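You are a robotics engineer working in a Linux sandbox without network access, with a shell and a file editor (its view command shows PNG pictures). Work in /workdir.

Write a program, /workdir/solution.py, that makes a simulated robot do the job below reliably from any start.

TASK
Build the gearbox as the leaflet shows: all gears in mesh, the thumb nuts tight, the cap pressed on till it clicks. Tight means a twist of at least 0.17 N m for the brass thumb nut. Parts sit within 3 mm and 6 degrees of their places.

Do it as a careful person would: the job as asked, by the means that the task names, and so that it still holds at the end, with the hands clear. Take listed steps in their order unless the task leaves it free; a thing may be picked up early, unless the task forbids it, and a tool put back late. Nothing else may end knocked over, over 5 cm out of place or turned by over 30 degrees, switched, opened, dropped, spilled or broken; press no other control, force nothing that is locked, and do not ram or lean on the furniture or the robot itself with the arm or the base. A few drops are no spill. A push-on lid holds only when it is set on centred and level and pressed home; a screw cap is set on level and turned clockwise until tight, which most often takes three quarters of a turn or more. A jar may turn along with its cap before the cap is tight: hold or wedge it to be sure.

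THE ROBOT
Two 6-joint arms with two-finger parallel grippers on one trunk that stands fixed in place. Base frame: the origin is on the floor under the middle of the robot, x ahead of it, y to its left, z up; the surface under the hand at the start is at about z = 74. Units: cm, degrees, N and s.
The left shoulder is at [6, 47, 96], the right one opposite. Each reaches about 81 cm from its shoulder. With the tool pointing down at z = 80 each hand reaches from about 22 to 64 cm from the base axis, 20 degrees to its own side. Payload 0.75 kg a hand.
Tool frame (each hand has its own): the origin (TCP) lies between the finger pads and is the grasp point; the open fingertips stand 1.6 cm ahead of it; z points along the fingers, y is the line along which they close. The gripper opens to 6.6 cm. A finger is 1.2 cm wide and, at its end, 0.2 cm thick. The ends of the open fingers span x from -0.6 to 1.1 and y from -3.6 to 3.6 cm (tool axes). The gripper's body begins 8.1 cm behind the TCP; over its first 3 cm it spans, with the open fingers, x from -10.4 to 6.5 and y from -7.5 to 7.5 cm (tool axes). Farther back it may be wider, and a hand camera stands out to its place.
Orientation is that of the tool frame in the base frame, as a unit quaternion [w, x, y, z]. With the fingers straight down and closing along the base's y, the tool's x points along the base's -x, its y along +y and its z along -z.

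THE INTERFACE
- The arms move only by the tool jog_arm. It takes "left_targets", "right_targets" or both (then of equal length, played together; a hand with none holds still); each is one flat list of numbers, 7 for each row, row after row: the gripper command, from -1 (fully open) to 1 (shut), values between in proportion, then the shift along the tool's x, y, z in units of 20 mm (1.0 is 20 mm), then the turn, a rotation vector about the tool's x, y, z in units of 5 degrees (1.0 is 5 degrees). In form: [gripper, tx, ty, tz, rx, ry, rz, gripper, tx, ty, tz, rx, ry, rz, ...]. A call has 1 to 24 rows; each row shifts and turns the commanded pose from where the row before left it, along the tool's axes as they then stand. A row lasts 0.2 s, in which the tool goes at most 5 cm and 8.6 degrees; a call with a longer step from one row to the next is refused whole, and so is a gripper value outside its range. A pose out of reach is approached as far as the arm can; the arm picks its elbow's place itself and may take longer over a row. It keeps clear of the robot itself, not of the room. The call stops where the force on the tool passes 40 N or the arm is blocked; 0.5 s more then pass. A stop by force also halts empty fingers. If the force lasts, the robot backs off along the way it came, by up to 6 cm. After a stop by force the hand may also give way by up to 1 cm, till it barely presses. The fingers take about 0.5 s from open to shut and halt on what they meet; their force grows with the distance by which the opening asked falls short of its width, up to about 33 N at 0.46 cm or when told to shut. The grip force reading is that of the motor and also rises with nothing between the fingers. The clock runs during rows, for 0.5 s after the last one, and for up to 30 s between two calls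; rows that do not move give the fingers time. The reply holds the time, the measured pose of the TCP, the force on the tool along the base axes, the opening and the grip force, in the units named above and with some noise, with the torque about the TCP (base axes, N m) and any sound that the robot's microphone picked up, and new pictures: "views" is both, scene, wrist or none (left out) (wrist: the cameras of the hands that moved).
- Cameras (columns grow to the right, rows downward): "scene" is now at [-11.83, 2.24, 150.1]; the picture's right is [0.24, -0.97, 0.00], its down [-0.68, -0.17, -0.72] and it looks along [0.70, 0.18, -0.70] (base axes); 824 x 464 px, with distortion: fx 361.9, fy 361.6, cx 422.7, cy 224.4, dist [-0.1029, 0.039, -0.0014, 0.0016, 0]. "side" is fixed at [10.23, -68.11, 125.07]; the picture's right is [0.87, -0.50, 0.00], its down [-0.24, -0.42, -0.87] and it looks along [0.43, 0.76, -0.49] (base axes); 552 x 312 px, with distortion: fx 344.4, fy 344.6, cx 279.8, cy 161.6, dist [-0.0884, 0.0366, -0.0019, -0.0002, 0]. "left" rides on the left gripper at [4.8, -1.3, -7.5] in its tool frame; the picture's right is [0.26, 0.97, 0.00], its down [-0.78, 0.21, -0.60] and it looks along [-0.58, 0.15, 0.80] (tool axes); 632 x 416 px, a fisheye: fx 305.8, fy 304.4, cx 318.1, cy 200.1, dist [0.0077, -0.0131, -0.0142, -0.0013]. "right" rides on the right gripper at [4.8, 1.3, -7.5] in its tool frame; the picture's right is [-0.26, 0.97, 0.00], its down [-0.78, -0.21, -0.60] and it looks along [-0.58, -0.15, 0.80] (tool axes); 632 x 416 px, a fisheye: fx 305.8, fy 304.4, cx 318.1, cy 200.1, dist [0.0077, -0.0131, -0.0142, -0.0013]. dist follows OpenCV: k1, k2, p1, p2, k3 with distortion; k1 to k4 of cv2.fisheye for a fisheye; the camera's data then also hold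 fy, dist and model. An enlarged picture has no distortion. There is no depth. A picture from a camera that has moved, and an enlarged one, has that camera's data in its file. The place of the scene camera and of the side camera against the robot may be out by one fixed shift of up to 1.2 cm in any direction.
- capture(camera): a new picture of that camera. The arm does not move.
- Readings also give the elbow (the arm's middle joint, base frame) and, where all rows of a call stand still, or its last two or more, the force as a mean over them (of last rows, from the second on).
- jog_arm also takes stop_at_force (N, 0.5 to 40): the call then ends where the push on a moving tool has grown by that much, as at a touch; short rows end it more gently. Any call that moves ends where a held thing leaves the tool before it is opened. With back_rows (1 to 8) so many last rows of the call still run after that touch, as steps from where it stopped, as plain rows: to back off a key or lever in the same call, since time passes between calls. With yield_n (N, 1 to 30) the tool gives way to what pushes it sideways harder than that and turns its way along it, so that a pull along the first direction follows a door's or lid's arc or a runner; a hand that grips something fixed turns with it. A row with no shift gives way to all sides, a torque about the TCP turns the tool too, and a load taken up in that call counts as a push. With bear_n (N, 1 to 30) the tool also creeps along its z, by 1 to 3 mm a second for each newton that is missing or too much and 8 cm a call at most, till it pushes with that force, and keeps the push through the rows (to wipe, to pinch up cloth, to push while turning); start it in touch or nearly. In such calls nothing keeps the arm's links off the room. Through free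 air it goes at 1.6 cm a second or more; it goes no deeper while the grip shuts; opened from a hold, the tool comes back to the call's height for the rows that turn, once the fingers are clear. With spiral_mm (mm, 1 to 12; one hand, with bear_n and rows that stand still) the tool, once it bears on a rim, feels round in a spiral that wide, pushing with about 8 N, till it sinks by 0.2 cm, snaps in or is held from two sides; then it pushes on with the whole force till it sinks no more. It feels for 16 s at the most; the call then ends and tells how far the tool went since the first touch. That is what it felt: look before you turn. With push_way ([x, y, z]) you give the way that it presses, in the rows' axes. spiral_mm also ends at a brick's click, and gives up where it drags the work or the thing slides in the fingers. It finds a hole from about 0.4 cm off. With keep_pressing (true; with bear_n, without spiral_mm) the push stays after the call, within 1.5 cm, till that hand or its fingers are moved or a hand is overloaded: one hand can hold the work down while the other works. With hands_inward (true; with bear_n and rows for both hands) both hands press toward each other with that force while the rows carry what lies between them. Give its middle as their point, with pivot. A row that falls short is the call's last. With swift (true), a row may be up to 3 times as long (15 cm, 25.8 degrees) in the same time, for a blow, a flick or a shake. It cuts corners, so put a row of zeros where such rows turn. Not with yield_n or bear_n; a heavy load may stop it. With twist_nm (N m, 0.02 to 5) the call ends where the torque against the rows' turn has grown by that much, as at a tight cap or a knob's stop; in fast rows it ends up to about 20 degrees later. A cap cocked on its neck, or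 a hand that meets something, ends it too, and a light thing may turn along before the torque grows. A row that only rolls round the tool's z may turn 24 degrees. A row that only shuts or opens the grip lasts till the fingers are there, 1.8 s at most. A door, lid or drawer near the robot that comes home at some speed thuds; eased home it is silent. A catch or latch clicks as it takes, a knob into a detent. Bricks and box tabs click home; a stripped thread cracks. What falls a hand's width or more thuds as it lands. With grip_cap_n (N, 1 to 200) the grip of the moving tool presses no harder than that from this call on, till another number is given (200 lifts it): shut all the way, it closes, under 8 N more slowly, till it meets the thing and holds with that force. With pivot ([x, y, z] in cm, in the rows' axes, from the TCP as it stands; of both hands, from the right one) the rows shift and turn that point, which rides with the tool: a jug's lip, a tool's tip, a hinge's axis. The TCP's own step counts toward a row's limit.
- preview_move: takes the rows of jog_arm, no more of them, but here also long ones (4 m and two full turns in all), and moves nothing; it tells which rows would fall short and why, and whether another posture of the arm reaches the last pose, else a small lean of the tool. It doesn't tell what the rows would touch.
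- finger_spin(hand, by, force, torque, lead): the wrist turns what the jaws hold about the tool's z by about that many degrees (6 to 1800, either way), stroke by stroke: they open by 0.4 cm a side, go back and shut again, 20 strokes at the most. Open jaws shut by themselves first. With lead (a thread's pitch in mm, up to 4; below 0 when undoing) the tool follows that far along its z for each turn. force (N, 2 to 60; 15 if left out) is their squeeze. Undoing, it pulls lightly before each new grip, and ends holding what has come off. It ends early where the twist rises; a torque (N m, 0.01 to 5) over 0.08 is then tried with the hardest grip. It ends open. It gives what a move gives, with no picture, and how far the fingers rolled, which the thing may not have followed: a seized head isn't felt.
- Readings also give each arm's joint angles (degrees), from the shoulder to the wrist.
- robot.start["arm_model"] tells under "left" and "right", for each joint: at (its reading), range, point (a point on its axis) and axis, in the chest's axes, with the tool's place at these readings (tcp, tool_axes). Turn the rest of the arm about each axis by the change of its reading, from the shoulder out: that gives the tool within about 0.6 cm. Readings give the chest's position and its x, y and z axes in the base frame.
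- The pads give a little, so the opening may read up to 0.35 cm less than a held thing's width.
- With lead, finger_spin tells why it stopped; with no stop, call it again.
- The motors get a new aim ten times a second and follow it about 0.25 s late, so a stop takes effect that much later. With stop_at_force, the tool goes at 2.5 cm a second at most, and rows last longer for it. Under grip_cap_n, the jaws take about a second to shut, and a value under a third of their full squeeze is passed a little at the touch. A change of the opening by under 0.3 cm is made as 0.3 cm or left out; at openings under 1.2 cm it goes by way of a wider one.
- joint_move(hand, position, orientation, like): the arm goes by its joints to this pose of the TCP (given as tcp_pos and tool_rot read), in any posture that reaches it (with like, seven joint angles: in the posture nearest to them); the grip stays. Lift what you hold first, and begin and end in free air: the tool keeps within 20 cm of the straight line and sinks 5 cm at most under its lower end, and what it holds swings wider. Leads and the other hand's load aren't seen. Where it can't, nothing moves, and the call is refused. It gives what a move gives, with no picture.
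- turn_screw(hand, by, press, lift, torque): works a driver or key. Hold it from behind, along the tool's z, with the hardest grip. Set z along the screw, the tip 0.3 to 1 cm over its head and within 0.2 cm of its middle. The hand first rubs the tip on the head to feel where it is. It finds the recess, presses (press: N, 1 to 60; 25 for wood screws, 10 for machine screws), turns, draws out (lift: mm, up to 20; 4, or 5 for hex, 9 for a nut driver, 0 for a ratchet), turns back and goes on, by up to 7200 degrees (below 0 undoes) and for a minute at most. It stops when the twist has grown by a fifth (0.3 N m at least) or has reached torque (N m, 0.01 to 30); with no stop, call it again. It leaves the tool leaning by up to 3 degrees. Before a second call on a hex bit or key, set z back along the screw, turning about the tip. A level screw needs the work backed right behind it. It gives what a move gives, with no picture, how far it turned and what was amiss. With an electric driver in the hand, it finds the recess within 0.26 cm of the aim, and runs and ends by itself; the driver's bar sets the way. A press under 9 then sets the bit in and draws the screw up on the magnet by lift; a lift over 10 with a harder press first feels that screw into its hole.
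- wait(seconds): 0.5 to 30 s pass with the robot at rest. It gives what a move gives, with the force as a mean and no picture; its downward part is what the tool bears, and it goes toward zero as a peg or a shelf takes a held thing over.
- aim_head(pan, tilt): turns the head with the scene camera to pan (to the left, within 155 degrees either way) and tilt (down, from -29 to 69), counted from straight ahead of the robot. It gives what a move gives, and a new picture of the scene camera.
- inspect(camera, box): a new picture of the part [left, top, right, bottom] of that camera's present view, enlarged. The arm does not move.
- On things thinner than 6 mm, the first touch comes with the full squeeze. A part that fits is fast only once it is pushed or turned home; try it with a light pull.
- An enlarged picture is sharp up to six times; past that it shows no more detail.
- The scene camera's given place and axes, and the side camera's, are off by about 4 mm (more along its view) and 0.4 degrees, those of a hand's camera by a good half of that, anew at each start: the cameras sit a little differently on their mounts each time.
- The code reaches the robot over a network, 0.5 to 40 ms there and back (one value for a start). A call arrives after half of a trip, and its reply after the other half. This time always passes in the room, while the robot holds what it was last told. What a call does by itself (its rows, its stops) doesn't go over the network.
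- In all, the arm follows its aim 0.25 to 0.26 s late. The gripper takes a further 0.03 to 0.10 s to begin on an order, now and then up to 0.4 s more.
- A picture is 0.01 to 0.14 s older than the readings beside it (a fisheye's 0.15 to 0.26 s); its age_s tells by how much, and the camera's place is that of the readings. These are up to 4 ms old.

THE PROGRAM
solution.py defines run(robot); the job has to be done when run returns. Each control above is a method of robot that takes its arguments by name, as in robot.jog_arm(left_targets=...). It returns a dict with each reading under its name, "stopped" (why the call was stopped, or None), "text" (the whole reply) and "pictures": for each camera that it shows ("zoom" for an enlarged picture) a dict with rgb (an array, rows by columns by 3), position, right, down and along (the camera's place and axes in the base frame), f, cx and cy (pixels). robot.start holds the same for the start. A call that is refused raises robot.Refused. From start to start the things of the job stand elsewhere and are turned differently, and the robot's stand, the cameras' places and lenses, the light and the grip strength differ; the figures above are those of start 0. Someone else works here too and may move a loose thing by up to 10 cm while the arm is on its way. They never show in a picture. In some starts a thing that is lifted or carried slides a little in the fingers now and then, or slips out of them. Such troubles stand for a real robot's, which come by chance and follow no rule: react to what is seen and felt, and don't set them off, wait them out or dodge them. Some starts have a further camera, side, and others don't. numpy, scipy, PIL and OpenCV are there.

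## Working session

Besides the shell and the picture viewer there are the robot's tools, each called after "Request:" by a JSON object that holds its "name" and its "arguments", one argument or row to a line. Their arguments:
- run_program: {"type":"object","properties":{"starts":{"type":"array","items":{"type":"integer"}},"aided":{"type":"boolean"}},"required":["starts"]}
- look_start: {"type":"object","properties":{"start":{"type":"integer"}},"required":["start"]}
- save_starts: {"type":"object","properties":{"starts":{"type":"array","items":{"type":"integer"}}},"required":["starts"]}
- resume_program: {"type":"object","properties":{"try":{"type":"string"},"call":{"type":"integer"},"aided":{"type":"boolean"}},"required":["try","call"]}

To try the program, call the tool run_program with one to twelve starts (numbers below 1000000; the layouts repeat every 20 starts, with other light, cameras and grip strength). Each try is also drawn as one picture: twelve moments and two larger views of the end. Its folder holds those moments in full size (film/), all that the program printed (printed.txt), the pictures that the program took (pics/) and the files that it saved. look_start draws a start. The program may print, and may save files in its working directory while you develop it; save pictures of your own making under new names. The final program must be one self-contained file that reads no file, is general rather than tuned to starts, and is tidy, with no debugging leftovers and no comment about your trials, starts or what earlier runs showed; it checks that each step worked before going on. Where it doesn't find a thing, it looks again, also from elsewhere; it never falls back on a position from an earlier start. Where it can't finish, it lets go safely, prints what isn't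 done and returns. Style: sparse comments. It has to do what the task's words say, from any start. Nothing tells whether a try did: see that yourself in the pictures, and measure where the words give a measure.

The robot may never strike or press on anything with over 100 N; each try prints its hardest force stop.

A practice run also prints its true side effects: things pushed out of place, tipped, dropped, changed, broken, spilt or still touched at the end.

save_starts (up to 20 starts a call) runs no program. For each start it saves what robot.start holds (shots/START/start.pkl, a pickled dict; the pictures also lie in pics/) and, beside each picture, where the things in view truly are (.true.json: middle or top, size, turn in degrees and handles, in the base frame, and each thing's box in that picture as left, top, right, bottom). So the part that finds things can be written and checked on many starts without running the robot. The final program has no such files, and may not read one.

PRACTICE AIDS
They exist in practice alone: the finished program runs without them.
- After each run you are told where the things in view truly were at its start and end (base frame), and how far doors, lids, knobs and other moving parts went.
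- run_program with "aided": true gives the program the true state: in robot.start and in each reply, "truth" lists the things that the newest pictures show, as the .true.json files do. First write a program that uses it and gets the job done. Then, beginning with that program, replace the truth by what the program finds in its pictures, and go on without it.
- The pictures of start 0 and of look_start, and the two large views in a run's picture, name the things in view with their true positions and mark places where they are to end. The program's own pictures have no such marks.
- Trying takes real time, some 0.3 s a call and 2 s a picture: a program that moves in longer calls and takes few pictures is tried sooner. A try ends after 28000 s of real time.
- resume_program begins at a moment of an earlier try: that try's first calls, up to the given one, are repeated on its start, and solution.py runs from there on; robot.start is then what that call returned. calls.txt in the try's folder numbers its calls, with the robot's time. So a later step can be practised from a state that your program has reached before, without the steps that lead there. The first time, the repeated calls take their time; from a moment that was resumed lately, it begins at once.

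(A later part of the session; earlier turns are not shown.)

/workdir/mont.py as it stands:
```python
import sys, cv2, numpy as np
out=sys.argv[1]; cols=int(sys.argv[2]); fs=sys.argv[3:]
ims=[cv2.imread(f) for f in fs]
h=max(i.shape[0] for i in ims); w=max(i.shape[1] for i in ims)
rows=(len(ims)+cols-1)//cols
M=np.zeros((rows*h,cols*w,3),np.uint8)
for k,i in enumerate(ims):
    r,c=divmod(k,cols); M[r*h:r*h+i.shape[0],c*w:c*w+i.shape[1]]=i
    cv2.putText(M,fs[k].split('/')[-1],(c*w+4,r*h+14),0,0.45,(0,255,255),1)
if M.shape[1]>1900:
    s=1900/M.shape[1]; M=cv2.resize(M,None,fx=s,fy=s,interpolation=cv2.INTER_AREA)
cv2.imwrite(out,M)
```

```bash
cd /workdir; ls runs/003_start0 runs/003_start0/pics; head -78 runs/003_start0/printed.txt | cut -c1-140; P=runs/003_start0/pics; python3 mont.py v/a.png 3 $(ls $P/*.png | tail -9)
```

```text
runs/003_start0:
calls.txt
film
film.png
log.pkl
pics
printed.txt
solution.py

runs/003_start0/pics:
000_left.json
000_left.png
000_right.json
000_right.png
000_scene.json
000_scene.png
000_side.json
000_side.png
089_right.json
089_right.png
090_zoom.json
090_zoom.png
091_scene.json
091_scene.png
093_right.json
093_right.png
094_zoom.json
094_zoom.png
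097_right.json
097_right.png
098_zoom.json
098_zoom.png
099_zoom.json
099_zoom.png
100_side.json
100_side.png
/workdir/runs/003_start0
 cmd [ 20.  35. 105.] err [ 0.31 -0.29  0.13] rot [-0.3 -0.2 -0.3] [40.6, -33.0, 0.0, 121.7, 0.1, 90.8, 40.2] [5.1, -5.0, 3.7] None
go cmd [ 42. -14.  88.] err [-0.29 -0.18  0.53] rot [ 0.1  0.  -0.2] [42.6, 30.5, 0.0, 79.6, 0.1, 70.0, -2.3] [-9.3, -9.2, 0.9] None
still cmd [ 42. -14.  88.] err [-0.25 -0.16  0.51] rot [ 0.1  0.  -0.1] [42.6, 30.6, 0.0, 79.6, 0.1, 69.9, -2.4] [-8.5, -7.2, 0.8] None
still cmd [ 42. -14.  88.] err [-0.25 -0.11  0.52] rot [ 0.1  0.  -0.1] [42.6, 30.6, 0.0, 79.5, 0.1, 69.9, -2.4] [-8.9, -7.4, 0.4] None
s0+1 cmd [ 42.15 -14.    88.  ] err [-0.25 -0.07  0.44] rot [0.1 0.  0. ] [42.5, 30.9, 0.0, 79.1, 0.1, 69.9, -2.6] [-11.9, -9.8, -0.2] None
s0+1 cmd [ 42.3 -14.   88. ] err [-0.3  -0.05  0.46] rot [ 0.3 -0.   0. ] [42.4, 31.0, 0.0, 78.9, 0.1, 69.9, -2.6] [-11.1, -10.2, -1.2] None
s0+1 cmd [ 42.45 -14.    88.  ] err [-0.21  0.06  0.42] rot [ 0.3 -0.2 -0.1] [42.3, 31.3, 0.0, 78.4, 0.1, 69.9, -2.7] [-11.8, -10.6, -0.6] N
s0+1 cmd [ 42.6 -14.   88. ] err [-0.24  0.03  0.33] rot [ 0.3 -0.2 -0.1] [42.2, 31.6, 0.0, 78.2, 0.1, 69.9, -2.8] [-12.6, -9.1, -1.2] None
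s0+1 cmd [ 42.75 -14.    88.  ] err [-0.22  0.11  0.4 ] rot [ 0.3 -0.2 -0.1] [42.1, 31.8, 0.0, 77.6, 0.1, 70.2, -2.9] [-11.7, -11.0, -1.3] N
s0+1 cmd [ 42.9 -14.   88. ] err [-0.2   0.18  0.41] rot [ 0.3 -0.2 -0.1] [42.1, 32.1, 0.0, 77.0, 0.1, 70.5, -2.9] [-12.3, -10.6, -1.1] None
s0-1 cmd [ 42.75 -14.    88.  ] err [-0.01  0.16  0.41] rot [ 0.3 -0.2 -0.1] [42.0, 32.2, 0.0, 76.9, 0.1, 70.5, -3.0] [-10.0, -6.9, 0.1] Non
s0-1 cmd [ 42.6 -14.   88. ] err [0.15 0.16 0.41] rot [ 0.3 -0.2 -0.1] [42.0, 32.2, 0.0, 76.9, 0.1, 70.5, -3.0] [0.7, 0.2, 2.6] None
s0-1 cmd [ 42.45 -14.    88.  ] err [0.21 0.09 0.28] rot [ 0.3 -0.1 -0.1] [42.0, 32.2, 0.0, 77.2, 0.1, 70.4, -3.0] [5.7, 4.3, 3.0] None
s0-1 cmd [ 42.3 -14.   88. ] err [ 0.13 -0.02 -0.03] rot [-0.   0.1  0. ] [42.1, 32.2, 0.0, 77.9, 0.1, 70.1, -2.9] [8.0, 6.3, 2.3] None
s0-1 cmd [ 42.15 -14.    88.  ] err [ 0.15 -0.04 -0.18] rot [-0.1  0.3  0. ] [42.2, 32.2, 0.0, 78.1, 0.1, 70.0, -2.9] [8.9, 7.6, 1.8] None
s0-1 cmd [ 42. -14.  88.] err [ 0.05 -0.06 -0.39] rot [-0.3  0.5  0. ] [42.4, 32.2, 0.0, 78.6, 0.1, 69.9, -2.7] [9.2, 9.2, 1.0] None
s0-1 cmd [ 41.85 -14.    88.  ] err [ 0.18 -0.06 -0.4 ] rot [-0.3  0.6  0. ] [42.4, 32.1, 0.0, 78.6, 0.1, 69.9, -2.7] [9.7, 8.3, 0.8] None
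s0-1 cmd [ 41.7 -14.   88. ] err [ 0.09 -0.14 -0.61] rot [-0.6  0.9  0.2] [42.5, 32.1, 0.0, 79.1, 0.1, 69.8, -2.7] [11.2, 9.8, 0.8] None
s0-1 cmd [ 41.55 -14.    88.  ] err [ 0.05 -0.07 -0.75] rot [-0.6  0.9  0.2] [42.7, 32.1, 0.0, 79.5, 0.2, 69.6, -2.6] [12.0, 11.0, -0.7] Non
s0-1 cmd [ 41.4 -14.   88. ] err [ 0.02 -0.04 -0.91] rot [-0.8  1.   0.2] [42.9, 32.1, 0.0, 79.9, 0.2, 69.4, -2.4] [11.8, 10.8, -1.1] None
s0-1 cmd [ 41.25 -14.    88.  ] err [ 0.05 -0.14 -1.09] rot [-0.8  1.1  0.2] [42.9, 32.1, 0.0, 80.3, 0.2, 69.1, -2.4] [13.4, 11.8, -1.5] Non
s0-1 cmd [ 41.1 -14.   88. ] err [ 0.04 -0.13 -1.14] rot [-0.8  1.1  0.1] [43.0, 31.9, 0.0, 80.6, 0.2, 69.0, -2.2] [13.5, 11.3, -1.6] None
s0+1 cmd [ 41.25 -14.    88.  ] err [-0.12 -0.13 -1.14] rot [-0.8  1.1  0.1] [43.0, 31.9, 0.0, 80.6, 0.2, 69.0, -2.2] [8.5, 7.6, -2.8] None
s0+1 cmd [ 41.4 -14.   88. ] err [-0.27 -0.12 -1.12] rot [-0.8  1.1  0.1] [43.0, 31.9, 0.0, 80.6, 0.2, 69.0, -2.2] [1.5, 0.5, -3.2] None
s0+1 cmd [ 41.55 -14.    88.  ] err [-0.33 -0.18 -1.08] rot [-0.8  1.1  0. ] [42.9, 31.9, 0.0, 80.5, 0.2, 69.0, -2.2] [-1.3, -1.2, -4.8] Non
s0+1 cmd [ 41.7 -14.   88. ] err [-0.31 -0.05 -0.84] rot [-0.7  1.   0. ] [42.9, 31.9, 0.0, 80.1, 0.2, 69.2, -2.3] [-5.8, -4.5, -5.9] None
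s0+1 cmd [ 41.85 -14.    88.  ] err [-0.25 -0.04 -0.66] rot [-0.4  0.7  0.2] [42.7, 31.9, 0.0, 79.7, 0.2, 69.3, -2.4] [-5.8, -6.1, -3.4] Non
s0+1 cmd [ 42. -14.  88.] err [-0.25  0.   -0.47] rot [-0.2  0.5  0.1] [42.6, 31.9, 0.0, 79.4, 0.2, 69.4, -2.5] [-8.2, -6.5, -3.6] None
s1+1 cmd [ 42.   -13.85  88.  ] err [-0.12 -0.03 -0.33] rot [-0.   0.4  0. ] [42.6, 31.9, 0.0, 79.0, 0.2, 69.5, -2.5] [-8.7, -7.2, -3.3] Non
s1+1 cmd [ 42.  -13.7  88. ] err [-0.06 -0.12 -0.13] rot [0.  0.3 0. ] [42.6, 31.9, 0.0, 78.6, 0.2, 69.8, -2.5] [-10.6, -8.8, -2.5] None
s1+1 cmd [ 42.   -13.55  88.  ] err [-0.04 -0.11  0.01] rot [0.2 0.2 0.2] [42.8, 31.9, 0.0, 78.3, 0.2, 69.9, -2.5] [-10.4, -9.4, -1.8] None
s1+1 cmd [ 42.  -13.4  88. ] err [ 0.   -0.23  0.13] rot [0.2 0.2 0.2] [42.8, 31.9, 0.0, 78.1, 0.2, 70.0, -2.5] [-10.0, -9.7, -2.3] None
s1+1 cmd [ 42.   -13.25  88.  ] err [-0.09 -0.14  0.23] rot [ 0.3 -0.   0. ] [43.0, 31.9, 0.0, 77.8, 0.2, 70.1, -2.2] [-11.7, -11.1, -1.3] N
s1+1 cmd [ 42.  -13.1  88. ] err [ 0.02 -0.1   0.3 ] rot [ 0.4 -0.1  0. ] [43.1, 32.1, 0.0, 77.3, 0.2, 70.3, -2.1] [-11.3, -12.3, -1.1] None
s1-1 cmd [ 42.   -13.25  88.  ] err [0.03 0.07 0.3 ] rot [ 0.4 -0.1  0. ] [43.1, 32.2, 0.0, 77.2, 0.2, 70.3, -2.1] [-7.7, -7.3, -0.9] None
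s1-1 cmd [ 42.  -13.4  88. ] err [0.03 0.22 0.3 ] rot [ 0.4 -0.1  0. ] [43.1, 32.2, 0.0, 77.2, 0.2, 70.3, -2.1] [-0.8, 0.5, 2.3] None
s1-1 cmd [ 42.   -13.55  88.  ] err [0.1  0.29 0.26] rot [ 0.4 -0.1  0. ] [43.0, 32.2, 0.0, 77.2, 0.2, 70.3, -2.1] [3.3, 5.1, 2.3] None
s1-1 cmd [ 42.  -13.7  88. ] err [0.   0.2  0.04] rot [0.1 0.1 0. ] [42.9, 32.2, 0.0, 77.7, 0.2, 70.3, -2.3] [7.2, 6.7, 2.3] None
s1-1 cmd [ 42.   -13.85  88.  ] err [-0.08  0.19 -0.15] rot [-0.2  0.4  0.1] [42.8, 32.2, 0.0, 78.1, 0.2, 70.1, -2.4] [7.3, 7.5, 2.7] None
s1-1 cmd [ 42. -14.  88.] err [-0.03  0.18 -0.26] rot [-0.2  0.5  0. ] [42.6, 32.2, 0.0, 78.4, 0.2, 70.0, -2.5] [8.6, 8.5, 0.9] None
s1-1 cmd [ 42.   -14.15  88.  ] err [-0.12  0.2  -0.45] rot [-0.4  0.6  0.2] [42.6, 32.2, 0.0, 78.8, 0.2, 69.8, -2.6] [8.9, 9.0, 1.0] None
s1-1 cmd [ 42.  -14.3  88. ] err [-0.12  0.16 -0.6 ] rot [-0.5  0.8  0. ] [42.4, 32.2, 0.0, 79.1, 0.2, 69.7, -2.7] [9.6, 10.1, 1.0] None
s1-1 cmd [ 42.   -14.45  88.  ] err [-0.04  0.16 -0.68] rot [-0.5  0.8  0. ] [42.2, 32.1, 0.0, 79.3, 0.2, 69.6, -2.9] [10.4, 9.5, 1.1] None
s1-1 cmd [ 42.  -14.6  88. ] err [-0.07  0.15 -0.81] rot [-0.6  0.9  0. ] [42.1, 32.1, 0.0, 79.6, 0.2, 69.5, -3.0] [11.2, 10.3, -0.8] None
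s1-1 cmd [ 42.   -14.75  88.  ] err [-0.14  0.12 -1.03] rot [-0.7  1.1  0. ] [42.0, 32.1, 0.0, 80.0, 0.2, 69.3, -3.1] [12.6, 11.1, -1.0] Non
s1-1 cmd [ 42.  -14.9  88. ] err [-0.1   0.09 -1.15] rot [-0.7  1.2  0. ] [41.8, 32.1, 0.0, 80.3, 0.2, 69.1, -3.3] [11.9, 12.5, -1.1] None
s1+1 cmd [ 42.   -14.75  88.  ] err [-0.12 -0.08 -1.17] rot [-0.7  1.2  0. ] [41.8, 32.0, 0.0, 80.4, 0.2, 69.0, -3.3] [12.3, 11.5, -1.5] Non
s1+1 cmd [ 42.  -14.6  88. ] err [-0.13 -0.23 -1.16] rot [-0.7  1.2  0. ] [41.8, 32.0, 0.0, 80.4, 0.2, 69.0, -3.3] [8.1, 6.4, -1.7] None
s1+1 cmd [ 42.   -14.45  88.  ] err [-0.17 -0.33 -1.12] rot [-0.7  1.2  0. ] [41.9, 32.0, 0.0, 80.4, 0.2, 69.0, -3.3] [0.4, -0.1, -3.8] None
s1+1 cmd [ 42.  -14.3  88. ] err [-0.14 -0.34 -0.98] rot [-0.7  1.1  0.1] [42.0, 32.0, 0.0, 80.2, 0.2, 69.1, -3.2] [-4.8, -4.7, -4.4] None
s1+1 cmd [ 42.   -14.15  88.  ] err [-0.08 -0.3  -0.76] rot [-0.5  0.8  0. ] [42.1, 32.0, 0.0, 79.7, 0.2, 69.3, -3.1] [-5.7, -5.7, -5.2] Non
s1+1 cmd [ 42. -14.  88.] err [-0.11 -0.18 -0.58] rot [-0.4  0.6  0. ] [42.4, 32.0, 0.0, 79.4, 0.2, 69.4, -2.9] [-7.4, -6.5, -3.4] None
s2+1 cmd [ 42.   -14.    88.15] err [-0.16 -0.17 -0.7 ] rot [-0.4  0.7  0. ] [42.4, 32.0, 0.0, 79.3, 0.2, 69.6, -2.8] [-5.6, -5.1, -4.6] Non
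s2+1 cmd [ 42.  -14.   88.3] err [-0.15 -0.16 -0.75] rot [-0.5  0.8  0. ] [42.4, 32.0, 0.0, 79.1, 0.2, 69.9, -2.8] [-6.1, -6.7, -5.3] None
s2+1 cmd [ 42.   -14.    88.45] err [-0.16 -0.15 -0.81] rot [-0.5  0.8  0. ] [42.4, 31.9, 0.0, 78.9, 0.2, 70.1, -2.8] [-6.4, -5.6, -4.3] Non
s2+1 cmd [ 42.  -14.   88.6] err [-0.18 -0.17 -0.91] rot [-0.6  0.9  0. ] [42.4, 31.9, 0.0, 78.9, 0.2, 70.3, -2.8] [-3.6, -5.3, -5.9] None
s2+1 cmd [ 42.   -14.    88.75] err [-0.2  -0.19 -1.03] rot [-0.7  1.1  0.2] [42.4, 31.9, 0.0, 78.8, 0.2, 70.5, -2.8] [-4.0, -3.7, -4.5] Non
s2+1 cmd [ 42.  -14.   88.9] err [-0.21 -0.19 -1.12] rot [-0.7  1.1  0.2] [42.4, 31.9, 0.0, 78.7, 0.2, 70.7, -2.8] [-4.0, -5.4, -5.3] None
s2-1 cmd [ 42.   -14.    88.75] err [-0.2  -0.17 -0.94] rot [-0.7  1.1  0.2] [42.4, 31.9, 0.0, 78.7, 0.2, 70.7, -2.8] [-1.3, -2.1, -4.2] Non
s2-1 cmd [ 42.  -14.   88.6] err [-0.21 -0.17 -0.77] rot [-0.7  1.1  0.2] [42.4, 31.9, 0.0, 78.6, 0.2, 70.7, -2.8] [-0.5, -1.7, -2.6] None
s2-1 cmd [ 42.   -14.    88.45] err [-0.18 -0.14 -0.61] rot [-0.5  0.9  0.2] [42.4, 31.9, 0.0, 78.6, 0.2, 70.6, -2.8] [2.5, 2.6, -0.9] None
s2-1 cmd [ 42.  -14.   88.3] err [-0.12 -0.08 -0.44] rot [-0.4  0.7  0.2] [42.4, 31.9, 0.0, 78.6, 0.2, 70.4, -2.8] [6.4, 4.8, -0.5] None
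s2-1 cmd [ 42.   -14.    88.15] err [-0.05 -0.03 -0.28] rot [-0.3  0.6  0.2] [42.5, 31.9, 0.0, 78.7, 0.2, 70.1, -2.8] [5.4, 5.7, 2.2] None
s2-1 cmd [ 42. -14.  88.] err [-0.02  0.   -0.14] rot [-0.2  0.4  0.2] [42.5, 31.8, 0.0, 78.7, 0.2, 70.0, -2.8] [6.2, 5.8, 1.5] None
s2-1 cmd [ 42.   -14.    87.85] err [ 0.04  0.08 -0.02] rot [0.  0.3 0.2] [42.5, 31.8, 0.0, 78.7, 0.2, 69.7, -2.8] [5.1, 4.2, 1.3] None
s2-1 cmd [ 42.  -14.   87.7] err [0.07 0.12 0.11] rot [0.2 0.2 0.2] [42.5, 31.8, 0.0, 78.7, 0.2, 69.5, -2.8] [5.9, 5.1, 2.5] None
s2-1 cmd [ 42.   -14.    87.55] err [0.08 0.14 0.25] rot [0.2 0.1 0.2] [42.5, 31.8, 0.0, 78.8, 0.2, 69.3, -2.8] [5.8, 5.7, 2.9] None
s2-1 cmd [ 42.  -14.   87.4] err [0.04 0.09 0.28] rot [0.2 0.1 0.2] [42.5, 31.8, 0.0, 79.1, 0.2, 69.0, -2.8] [7.1, 5.3, 2.6] None
s2-1 cmd [ 42.   -14.    87.25] err [0.08 0.13 0.39] rot [ 0.4 -0.1  0.2] [42.5, 31.8, 0.0, 79.1, 0.2, 68.8, -2.8] [5.1, 4.6, 3.7] None
s2-1 cmd [ 42.  -14.   87.1] err [0.1  0.16 0.52] rot [ 0.4 -0.2  0.2] [42.5, 31.9, 0.0, 79.2, 0.2, 68.7, -2.8] [2.0, 2.1, 3.2] None
s2+1 cmd [ 42.   -14.    87.25] err [0.09 0.15 0.36] rot [ 0.4 -0.2  0.2] [42.5, 31.9, 0.0, 79.2, 0.2, 68.7, -2.8] [-0.4, 0.4, 1.6] None
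s2+1 cmd [ 42.  -14.   87.4] err [0.09 0.14 0.19] rot [ 0.4 -0.1  0.2] [42.5, 31.9, 0.0, 79.2, 0.2, 68.7, -2.8] [1.2, 1.5, 1.5] None
s2+1 cmd [ 42.   -14.    87.55] err [0.08 0.13 0.04] rot [ 0.4 -0.1  0.2] [42.5, 31.9, 0.0, 79.2, 0.2, 68.7, -2.8] [-2.8, -3.1, -0.2] None
s2+1 cmd [ 42.  -14.   87.7] err [ 0.03  0.06 -0.13] rot [0.2 0.1 0. ] [42.5, 31.9, 0.0, 79.2, 0.2, 68.9, -2.8] [-1.6, -2.1, -0.6] None
s2+1 cmd [ 42.   -14.    87.85] err [ 0.02  0.05 -0.28] rot [0.2 0.2 0. ] [42.5, 31.9, 0.0, 79.2, 0.2, 69.0, -2.8] [0.5, 0.9, -1.5] None
s2+1 cmd [ 42. -14.  88.] err [-0.05 -0.01 -0.41] rot [-0.   0.4  0.1] [42.5, 31.9, 0.0, 79.2, 0.2, 69.3, -2.8] [-0.4, 0.0, -1.9] None
 cmd [50.  0. 86.] err [-0.08 -0.38  0.29] rot [-0.4  0.5  0.1] [46.7, 49.2, 0.0, 53.6, 0.3, 53.0, -0.5] [-13.1, -13.6, -0.6] None
```

View /workdir/v/a.png

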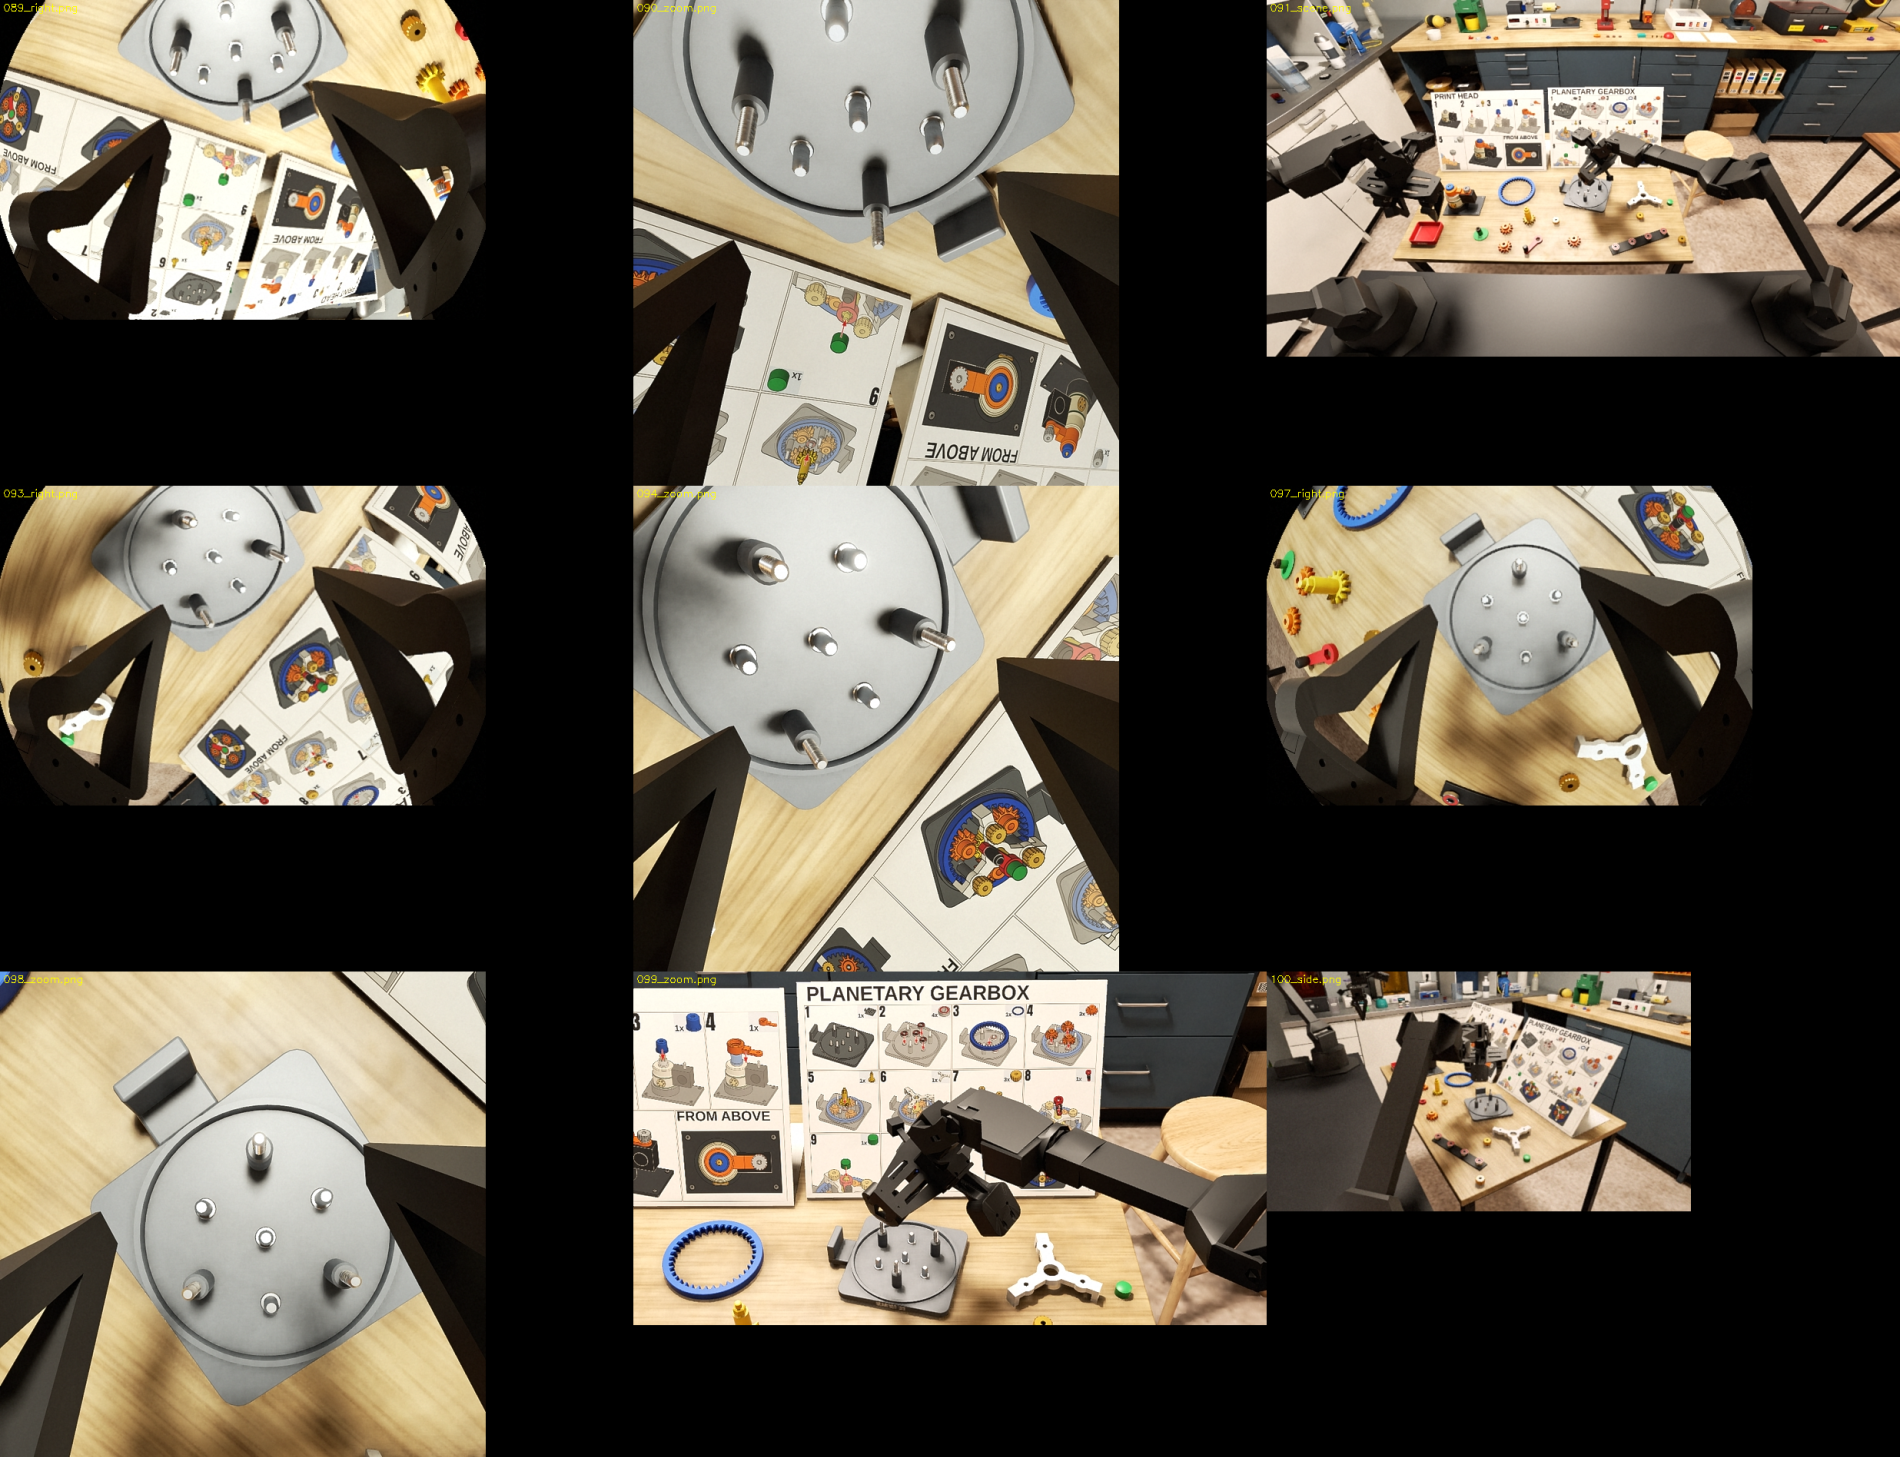

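```bash
cd /workdir; cat > kin.py <<'EOF'
import numpy as np
from scipy.spatial.transform import Rotation as Ro
def rot(v):
    v=np.asarray(v,float); a=np.linalg.norm(v)
    if a<1e-12: return np.eye(3)
    k=v/a; K=np.array([[0,-k[2],k[1]],[k[2],0,-k[0]],[-k[1],k[0],0]])
    return np.eye(3)+np.sin(a)*K+(1-np.cos(a))*K@K
def q2R(q): return Ro.from_quat([q[1],q[2],q[3],q[0]]).as_matrix()
class Kin:
    def __init__(s,m,chest):
        J=[0,1,3,4,5,6]
        s.at=np.array(m['at'])[J]; s.pt=np.array(m['point'])[J]+chest; s.ax=np.array(m['axis'])[J]
        s.ax/=np.linalg.norm(s.ax,axis=1)[:,None]
        s.p0=np.array(m['tcp'])+chest; s.R0=Ro.from_matrix(np.array(m['tool_axes']).T).as_matrix()
    def fk(s,q):
        R=np.eye(3); t=np.zeros(3); A=[];P=[]
        for i in range(6):
            A.append(R@s.ax[i]); P.append(R@s.pt[i]+t)
            Q=rot(s.ax[i]*np.radians(q[i]-s.at[i])); t=t+R@(s.pt[i]-Q@s.pt[i]); R=R@Q
        p=R@s.p0+t; A=np.array(A)
        return p,R@s.R0,np.vstack([np.cross(A,p-np.array(P)).T*np.pi/180,A.T])
    def ik(s,p,R,q):
        q=np.array(q,float)
        for i in range(30):
            a,B,J=s.fk(q); e=np.r_[p-a,np.degrees(Ro.from_matrix(R@B.T).as_rotvec())]
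            d=np.linalg.solve(J,e); q+=d*min(1,15/np.abs(d).max())
            if np.abs(d).max()<1e-5: break
        return q
EOF
python3 -c "
from kin import *
import pickle
np.set_printoptions(suppress=True,linewidth=200,precision=2)
d=pickle.load(open('shots/0/start.pkl','rb'))
K=Kin(d['arm_model']['right'],np.array([0,0,96.]))
L=pickle.load(open('runs/003_start0/log.pkl','rb'))
print(L[5][4].keys())
pq=None
for tag,side,cp,cR,r in L[1:52]:
    q=np.array(r['right_joint angles'])[[0,1,3,4,5,6]]
    p,R,_=K.fk(q)
    qc=K.ik(cp,cR,q); qm=K.ik(np.array(r['right_tcp_pos']),q2R(r['right_tool_rot']),q)
    if pq is not None: print(tag,(p-r['right_tcp_pos']),'lag',(qc-qm)[[0,1,2,4,5]],'dq',(qm-pq)[[0,1,2,4,5]])
    pq=qm
"
```

```text
dict_keys(['stopped', 'text', 't', 'left_tcp_pos', 'left_tool_rot', 'left_contact_force', 'left_wrist_torque', 'left_finger_gap', 'left_finger_force', 'left_joint angles', 'left_elbow', 'right_tcp_pos', 'right_tool_rot', 'right_contact_force', 'right_wrist_torque', 'right_finger_gap', 'right_finger_force', 'right_joint angles', 'right_elbow', "right joints allow a turn about the tool's z of", 'chest position', 'chest axes', 'head pan, tilt'])
still [-0.05  0.03 -0.05] lag [-0.02  0.94 -0.58 -0.31 -0.05] dq [-0.01  0.1  -0.12  0.03 -0.16]
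still [-0.01  0.02 -0.02] lag [-0.06  0.88 -0.46 -0.38 -0.1 ] dq [ 0.04  0.06 -0.12  0.06  0.04]
s0+1 [0.02 0.03 0.01] lag [-0.09  0.77 -0.45 -0.29 -0.03] dq [-0.08  0.32 -0.38  0.07 -0.19]
s0+1 [0.04 0.01 0.  ] lag [-0.12  0.93 -0.68 -0.07 -0.03] dq [-0.09  0.06 -0.14 -0.07 -0.12]
s0+1 [ 0.03 -0.01  0.03] lag [-0.18  0.78 -0.5   0.12 -0.22] dq [-0.06  0.36 -0.55 -0.03  0.07]
s0+1 [ 0.01 -0.   -0.04] lag [-0.17  0.8  -0.72  0.32 -0.21] dq [-0.12  0.19 -0.15 -0.04 -0.12]
s0+1 [ 0.04 -0.02  0.02] lag [-0.23  0.72 -0.44  0.12 -0.27] dq [-0.06  0.3  -0.66  0.36 -0.06]
s0+1 [-0.01  0.02  0.05] lag [-0.27  0.61 -0.23  0.02 -0.31] dq [-0.07  0.33 -0.59  0.26 -0.07]
s0-1 [0.04 0.   0.01] lag [-0.1   0.36  0.21 -0.16 -0.15] dq [-0.05  0.03 -0.06  0.02 -0.05]
s0-1 [0.03 0.   0.01] lag [ 0.02  0.13  0.61 -0.33 -0.02] dq [-0.01  0.01 -0.03  0.01 -0.01]
s0-1 [ 0.03 -0.01 -0.01] lag [ 0.14 -0.03  0.61 -0.29  0.11] dq [-0.01 -0.06  0.37 -0.2  -0.02]
s0-1 [ 0.01 -0.01 -0.04] lag [ 0.13 -0.25  0.38 -0.23  0.18] dq [ 0.13  0.01  0.61 -0.22  0.05]
s0-1 [0.03 0.03 0.01] lag [ 0.2  -0.5   0.51 -0.33  0.27] dq [ 0.05  0.04  0.24 -0.06  0.02]
s0-1 [-0.01  0.02 -0.03] lag [ 0.13 -0.65  0.34 -0.27  0.19] dq [ 0.19 -0.06  0.53 -0.22  0.2 ]
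s0-1 [0.02 0.03 0.07] lag [ 0.29 -0.89  0.73 -0.49  0.41] dq [-0.04  0.03 -0.02  0.07 -0.1 ]
s0-1 [0.03 0.01 0.04] lag [ 0.25 -1.08  0.62 -0.59  0.48] dq [ 0.16 -0.02  0.47 -0.05  0.05]
s0-1 [-0.02 -0.01 -0.02] lag [ 0.16 -1.21  0.57 -0.4   0.39] dq [ 0.21 -0.07  0.41 -0.34  0.21]
s0-1 [-0.07 -0.02 -0.05] lag [ 0.1  -1.5   0.73 -0.53  0.32] dq [ 0.18  0.08  0.2  -0.02  0.19]
s0-1 [-0.03  0.01 -0.06] lag [ 0.23 -1.62  0.56 -0.35  0.46] dq [-0.01 -0.08  0.52 -0.33 -0.02]
s0-1 [ 0.   -0.01  0.01] lag [ 0.21 -1.66  0.52 -0.27  0.35] dq [ 0.14 -0.17  0.39 -0.23  0.24]
s0+1 [ 0.01 -0.01  0.01] lag [ 0.08 -1.44  0.15 -0.12  0.22] dq [ 0.01 -0.01  0.02 -0.01  0.01]
s0+1 [ 0.01 -0.02 -0.01] lag [-0.05 -1.23 -0.17 -0.01  0.09] dq [ 0.01 -0.   -0.04  0.04  0.01]
s0+1 [ 0.02  0.02 -0.  ] lag [-0.05 -1.04 -0.42  0.05  0.05] dq [-0.12  0.01 -0.11  0.09 -0.08]
s0+1 [-0.04 -0.01 -0.05] lag [-0.13 -0.88 -0.19 -0.08 -0.03] dq [-0.04  0.05 -0.58  0.28 -0.04]
s0+1 [-0.   -0.02 -0.04] lag [-0.1  -0.6  -0.3   0.11  0.15] dq [-0.15 -0.07 -0.25 -0.04 -0.3 ]
s0+1 [-0.   -0.04 -0.08] lag [-0.12 -0.35 -0.36  0.17  0.09] dq [-0.1  -0.05 -0.31  0.1  -0.06]
s1+1 [-0.   -0.04 -0.03] lag [ 0.02 -0.22 -0.3   0.23  0.14] dq [-0.01  0.06 -0.4   0.08  0.08]
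s1+1 [ 0.02 -0.02 -0.03] lag [ 0.13  0.03 -0.32  0.11  0.23] dq [ 0.02 -0.05 -0.32  0.26  0.04]
s1+1 [-0.03  0.03 -0.02] lag [ 0.17  0.19 -0.31  0.09  0.44] dq [ 0.09  0.04 -0.35  0.17 -0.08]
s1+1 [-0.01  0.05 -0.04] lag [ 0.3   0.37 -0.38 -0.02  0.57] dq [-0.01  0.01 -0.26  0.25 -0.  ]
s1+1 [0.05 0.02 0.  ] lag [ 0.12  0.6  -0.57  0.16  0.21] dq [ 0.31 -0.03 -0.16 -0.03  0.49]
s1+1 [0.   0.   0.01] lag [ 0.2   0.54 -0.33  0.13  0.31] dq [ 0.05  0.26 -0.59  0.18  0.02]
s1-1 [ 0.02  0.01 -0.03] lag [ 0.06  0.3   0.09 -0.05  0.18] dq [ 0.01  0.04 -0.07  0.03  0.01]
s1-1 [ 0.02  0.01 -0.03] lag [-0.07  0.1   0.43 -0.2   0.05] dq [0. 0. 0. 0. 0.]
s1-1 [0.01 0.03 0.01] lag [-0.07 -0.12  0.73 -0.28  0.04] dq [-0.12  0.02  0.04 -0.07 -0.12]
s1-1 [-0.02  0.02 -0.01] lag [-0.11 -0.28  0.56 -0.35 -0.03] dq [-0.09 -0.03  0.51 -0.07 -0.05]
s1-1 [ 0.01  0.02 -0.02] lag [-0.16 -0.53  0.61 -0.51  0.03] dq [-0.08  0.05  0.29  0.02 -0.19]
s1-1 [-0.02 -0.03 -0.06] lag [-0.1  -0.73  0.74 -0.55  0.  ] dq [-0.19  0.01  0.2  -0.11 -0.1 ]
s1-1 [-0.03  0.01 -0.06] lag [-0.22 -0.86  0.58 -0.41  0.01] dq [-0.01 -0.06  0.49 -0.29 -0.14]
s1-1 [-0.01 -0.01 -0.06] lag [-0.15 -1.06  0.62 -0.46 -0.05] dq [-0.2   0.01  0.29 -0.09 -0.08]
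s1-1 [-0.02 -0.03  0.01] lag [-0.09 -1.23  0.75 -0.42  0.02] dq [-0.19 -0.02  0.2  -0.18 -0.19]
s1-1 [-0.03 -0.02 -0.01] lag [-0.13 -1.37  0.72 -0.4  -0.05] dq [-0.09 -0.05  0.36 -0.16 -0.06]
s1-1 [-0.01  0.    0.02] lag [-0.13 -1.54  0.56 -0.28 -0.02] dq [-0.13 -0.01  0.48 -0.25 -0.16]
s1-1 [-0.01 -0.01 -0.  ] lag [-0.06 -1.72  0.62 -0.27  0.06] dq [-0.2  -0.01  0.26 -0.15 -0.22]
s1+1 [0.01 0.01 0.05] lag [ 0.07 -1.5   0.19 -0.07  0.2 ] dq [-0.   -0.04  0.11 -0.07 -0.  ]
s1+1 [0.02 0.01 0.04] lag [ 0.2  -1.29 -0.15  0.07  0.32] dq [ 0.01 -0.02  0.02  0.    0.01]
s1+1 [0.   0.02 0.  ] lag [ 0.25 -1.08 -0.43  0.14  0.38] dq [ 0.08 -0.02 -0.04  0.06  0.07]
s1+1 [-0.03 -0.   -0.04] lag [ 0.27 -0.93 -0.4   0.06  0.42] dq [ 0.11  0.04 -0.36  0.21  0.09]
s1+1 [ 0.01  0.   -0.02] lag [ 0.28 -0.66 -0.42  0.17  0.39] dq [ 0.12 -0.08 -0.31  0.03  0.17]
s1+1 [-0.04  0.01 -0.05] lag [ 0.12 -0.49 -0.34  0.14  0.2 ] dq [ 0.29  0.02 -0.41  0.17  0.32]
```

```bash
cd /workdir; cat > arm0.py <<'EOF'
import numpy as np, cv2, pickle, os, time
from kin import *
np.set_printoptions(suppress=True,linewidth=200,precision=2)
def ori(yaw, lean=0, lean_dir=0):
    R = Ro.from_euler('z',yaw,degrees=True).as_matrix() @ np.diag([-1.,1,-1])
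    a=np.radians(lean_dir)
    return Ro.from_rotvec(np.radians(lean)*np.array([np.sin(a),-np.cos(a),0])).as_matrix() @ R
LOG=[]
class Arm:
    def __init__(s, robot, side):
        s.robot, s.side = robot, side
        s.K=Kin(robot.start['arm_model'][side],np.array([0,0,96.]))
        s.sh=np.array([6,47 if side=='left' else -47])
        s.read(robot.start); s.cp, s.cR, s.g = s.p.copy(), s.R.copy(), -1
    def read(s, r):
        s.p=np.array(r[s.side+'_tcp_pos']); s.R=q2R(r[s.side+'_tool_rot']); s.r=r
        s.q=np.array(r[s.side+'_joint angles'])[[0,1,3,4,5,6]]
    def az(s,p): return np.degrees(np.arctan2(p[1]-s.sh[1],p[0]-s.sh[0]))
    def go(s,p,R=None,step=3,hold=0,tag='',**kw):
        R = s.cR if R is None else R
        p=np.array(p,float); rv=Ro.from_matrix(s.cR.T@R).as_rotvec()
        n=max(1,int(np.ceil(max(np.linalg.norm(p-s.cp)/step,np.degrees(np.linalg.norm(rv))/8))))
        d=(p-s.cp)/n; rows=[]
        for i in range(n):
            rows.append([s.g,*(s.cR.T@d/2),*(np.degrees(rv)/n/5)])
            s.cp=s.cp+d; s.cR=s.cR@Ro.from_rotvec(rv/n).as_matrix()
        rows+=[[s.g,0,0,0,0,0,0]]*hold
        for i in range(0,len(rows),24):
            r=s.robot.jog_arm(**{s.side+'_targets':[float(x) for row in rows[i:i+24] for x in row]},views='none',**kw)
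        s.read(r)
        LOG.append((tag,s.side,s.cp.copy(),s.cR.copy(),{k:v for k,v in r.items() if k!='pictures'}))
        print(tag,'cmd',s.cp.round(2),'err',(s.p-s.cp).round(2),s.q,r[s.side+'_contact_force'],r['stopped'])
        return r
    def pic(s,box,tag):
        t=time.time()
        z=s.robot.inspect(camera=s.side,box=box)
        p=z['pictures']['zoom']
        pickle.dump((p,s.side,s.p,s.R,s.q,s.cp,s.cR),open(f'{tag}.pkl','wb'))
        print(tag,box,p['f'],p['cx'],p['cy'],p['rgb'].shape,round(time.time()-t,1),list(z))
EOF
cat > body.py <<'EOF'
def run(robot):
    t0=time.time()
    L,R=Arm(robot,'left'),Arm(robot,'right')
    T=robot.start['truth']
    def find(n,k=0): return [np.array(t['centre']) for t in T if t['name'].startswith(n)][k]
    def shoot(A,P,tag,h,box,views=((0,0),(0,25),(70,0))):
        for i,(dy,lean) in enumerate(views):
            a=A.az(P); Rr=ori(a+dy,lean,a)
            A.go([A.cp[0],A.cp[1],max(A.cp[2],90)])
            p=P-Rr[:,2]*h
            A.go([p[0],p[1],max(p[2],90)],Rr); A.go(p,Rr,hold=3)
            A.pic(box,f'{tag}{i}')
    R.go([22,-35,105],ori(0))
    shoot(L,find('planet',2),'planet',5,[258,65,378,185])
    shoot(L,find('sun'),'sun',7,[218,20,418,220],views=((0,0),(0,35),(70,0)))
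    shoot(L,find('hand'),'crank',6,[218,30,418,210])
    shoot(L,find('brass',0),'nut',4,[278,90,358,170])
    shoot(L,find('ring'),'ring',10,[168,0,468,240])
    shoot(L,find('gearbox'),'base',8,[118,0,518,280],views=((0,25),(60,25),(-60,25),(0,45)))
    L.go([L.cp[0],L.cp[1],95]);L.go([22,35,105],ori(0))
    shoot(R,find('skate',1),'bearing',3.5,[278,90,358,170])
    shoot(R,find('three'),'cover',9,[178,0,458,240])
    shoot(R,find('shaft'),'cap',4,[278,90,358,170])
    R.go([R.cp[0],R.cp[1],95]);R.go([22,-35,105],ori(0))
    print(time.time()-t0)
EOF
cat kin.py > solution.py; grep -v "^from kin" arm0.py >> solution.py; cat body.py >> solution.py
```

```text
(no output)
```

Request:
{"name": "run_program", "arguments": {
  "starts": [0],
  "aided": true
}}

```text
start 0: the program ran to its end; ended at 158 s after 117 calls; force stops 0; side effects: none; picture: runs/004_start0/film.png
truly, at the start (base frame, cm): gearbox base middle [52.5, 2.8, 76.9], turned -104.0 degrees; skate bearing middle [29.9, -6.8, 75.5], turned -71.0 degrees; skate bearing middle [31.7, -11.9, 75.5], turned -71.0 degrees; skate bearing middle [33.5, -17.0, 75.5], turned -71.0 degrees; skate bearing middle [35.3, -22.1, 75.5], turned -71.0 degrees; ring gear middle [53.2, 27.1, 74.6], turned 171.0 degrees; planet gear middle [30.5, 26.7, 75.1], turned -82.0 degrees; planet gear middle [37.0, 27.5, 75.1], turned -81.0 degrees; planet gear middle [32.6, 5.6, 75.1], turned -35.0 degrees; sun gear middle [40.6, 20.7, 77.6], turned -95.0 degrees; three-armed cover middle [50.9, -17.4, 75.1], turned 94.0 degrees; hand crank middle [31.3, 18.1, 75.7], turned 144.0 degrees; brass thumb nut middle [39.9, 11.8, 74.8], turned -129.0 degrees; brass thumb nut middle [32.6, -27.4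, 74.8], turned -22.0 degrees; brass thumb nut middle [41.7, -15.5, 74.8], turned 31.0 degrees; shaft cap middle [47.5, -26.7, 74.7], turned -155.0 degrees
truly, at the end (base frame, cm): gearbox base middle [52.5, 2.8, 76.9], turned -104.0 degrees; skate bearing middle [29.9, -6.8, 75.5], turned -71.0 degrees; skate bearing middle [31.7, -11.9, 75.5], turned -71.0 degrees; skate bearing middle [33.5, -17.0, 75.5], turned -71.0 degrees; skate bearing middle [35.3, -22.1, 75.5], turned -71.0 degrees; ring gear middle [53.2, 27.1, 74.6], turned 171.0 degrees; planet gear middle [30.5, 26.7, 75.1], turned -82.0 degrees; planet gear middle [37.0, 27.5, 75.1], turned -81.0 degrees; planet gear middle [32.6, 5.6, 75.1], turned -35.0 degrees; sun gear middle [40.6, 20.7, 77.6], turned -95.0 degrees; three-armed cover middle [50.9, -17.4, 75.1], turned 94.0 degrees; hand crank middle [31.3, 18.1, 75.7], turned 144.0 degrees; brass thumb nut middle [39.9, 11.8, 74.8], turned -129.0 degrees; brass thumb nut middle [32.6, -27.4, 74.8], turned -22.0 degrees; brass thumb nut middle [41.7, -15.5, 74.8], turned 31.0 degrees; shaft cap middle [47.5, -26.7, 74.7], turned -155.0 degrees
-19.49  90.  ] err [-0.01  0.09 -1.  ] [33.3 20.2 99.3  0.7 37.1 -0.5] [11.2, 7.7, -1.4] None
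 cmd [ 47.72 -19.49  83.26] err [0.13 0.26 0.78] [ 33.4  25.  103.4   1.   25.9  -0.8] [1.9, 1.9, 5.0] None
cover1 [178, 0, 458, 240] 532.0 316.2 505.0 (632, 632, 3) 0.8 ['stopped', 'text', '1.74 times; it has an f, cx and cy of its own', 'truth', 'pictures']
 cmd [ 47.72 -19.49  90.  ] err [-0.44 -0.21 -1.64] [ 33.3  20.1 100.8   0.6  36.   -0.5] [-0.8, -0.9, -7.5] None
 cmd [ 50.9 -17.4  90. ] err [-0.05 -0.07  0.29] [ 33.1  40.3  58.8   0.6  80.5 -69.7] [-16.2, -11.1, -3.1] None
 cmd [ 50.9 -17.4  84.1] err [0.26 0.14 0.68] [ 33.2  43.9  63.    0.4  72.3 -70.1] [4.6, 2.7, 5.3] None
cover2 [178, 0, 458, 240] 532.0 316.2 505.0 (632, 632, 3) 1.1 ['stopped', 'text', '1.74 times; it has an f, cx and cy of its own', 'truth', 'pictures']
 cmd [ 50.9 -17.4  90. ] err [-0.22 -0.21 -2.16] [ 33.2  43.   58.8   0.4  80.3 -70.1] [-1.1, -2.5, -6.2] None
 cmd [ 47.5 -26.7  90. ] err [-0.03  0.3  -1.08] [26.1 27.3 84.4  0.7 70.1 -0.8] [14.1, 7.9, -0.7] None
 cmd [ 47.5 -26.7  78.7] err [0.38 0.38 0.7 ] [26.  35.4 90.7  0.8 53.3 -0.8] [2.8, 0.9, 5.1] None
cap0 [278, 90, 358, 170] 2248.9 316.8 854.9 (632, 632, 3) 0.8 ['stopped', 'text', '7.35 times; it has an f, cx and cy of its own', 'truth', 'pictures']
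 cmd [ 47.5 -26.7  90. ] err [-0.42 -0.11 -1.61] [25.9 26.7 86.3  0.7 68.8 -0.7] [-2.2, -1.5, -6.6] None
 cmd [ 45.98 -27.44  90.  ] err [-0.02  0.01 -0.73] [ 25.8  11.1 112.8   1.   32.6  -1.1] [11.8, 4.9, -1.6] None
 cmd [ 45.98 -27.44  78.33] err [0.46 0.45 0.68] [ 26.   25.  117.1   3.1  12.4  -3. ] [2.5, 1.6, 4.7] None
cap1 [278, 90, 358, 170] 2248.9 316.8 854.9 (632, 632, 3) 0.8 ['stopped', 'text', '7.35 times; it has an f, cx and cy of its own', 'truth', 'pictures']
 cmd [ 45.98 -27.44  90.  ] err [-0.34 -0.07 -1.28] [ 25.9  11.2 113.8   1.3  31.6  -1.3] [-1.1, -1.8, -8.1] None
 cmd [ 47.5 -26.7  90. ] err [-0.16 -0.07  0.25] [ 25.7  24.5  86.2   0.8  69.  -70.1] [-13.1, -6.2, -1.6] None
 cmd [ 47.5 -26.7  78.7] err [0.24 0.22 0.69] [ 25.9  35.   91.4   0.9  52.8 -70.7] [3.5, 1.0, 4.6] None
cap2 [278, 90, 358, 170] 2248.9 316.8 854.9 (632, 632, 3) 1.0 ['stopped', 'text', '7.35 times; it has an f, cx and cy of its own', 'truth', 'pictures']
 cmd [ 47.5 -26.7  95. ] err [-0.24 -0.15 -1.55] [ 25.7  23.8  80.8   0.7  77.2 -70.6] [-2.3, -1.0, -6.4] None
 cmd [ 22. -35. 105.] err [ 0.36 -0.13  0.13] [ 35.4 -30.1 119.8   0.6  89.9  35.1] [8.5, 3.4, 3.7] None
133.97073030471802
```

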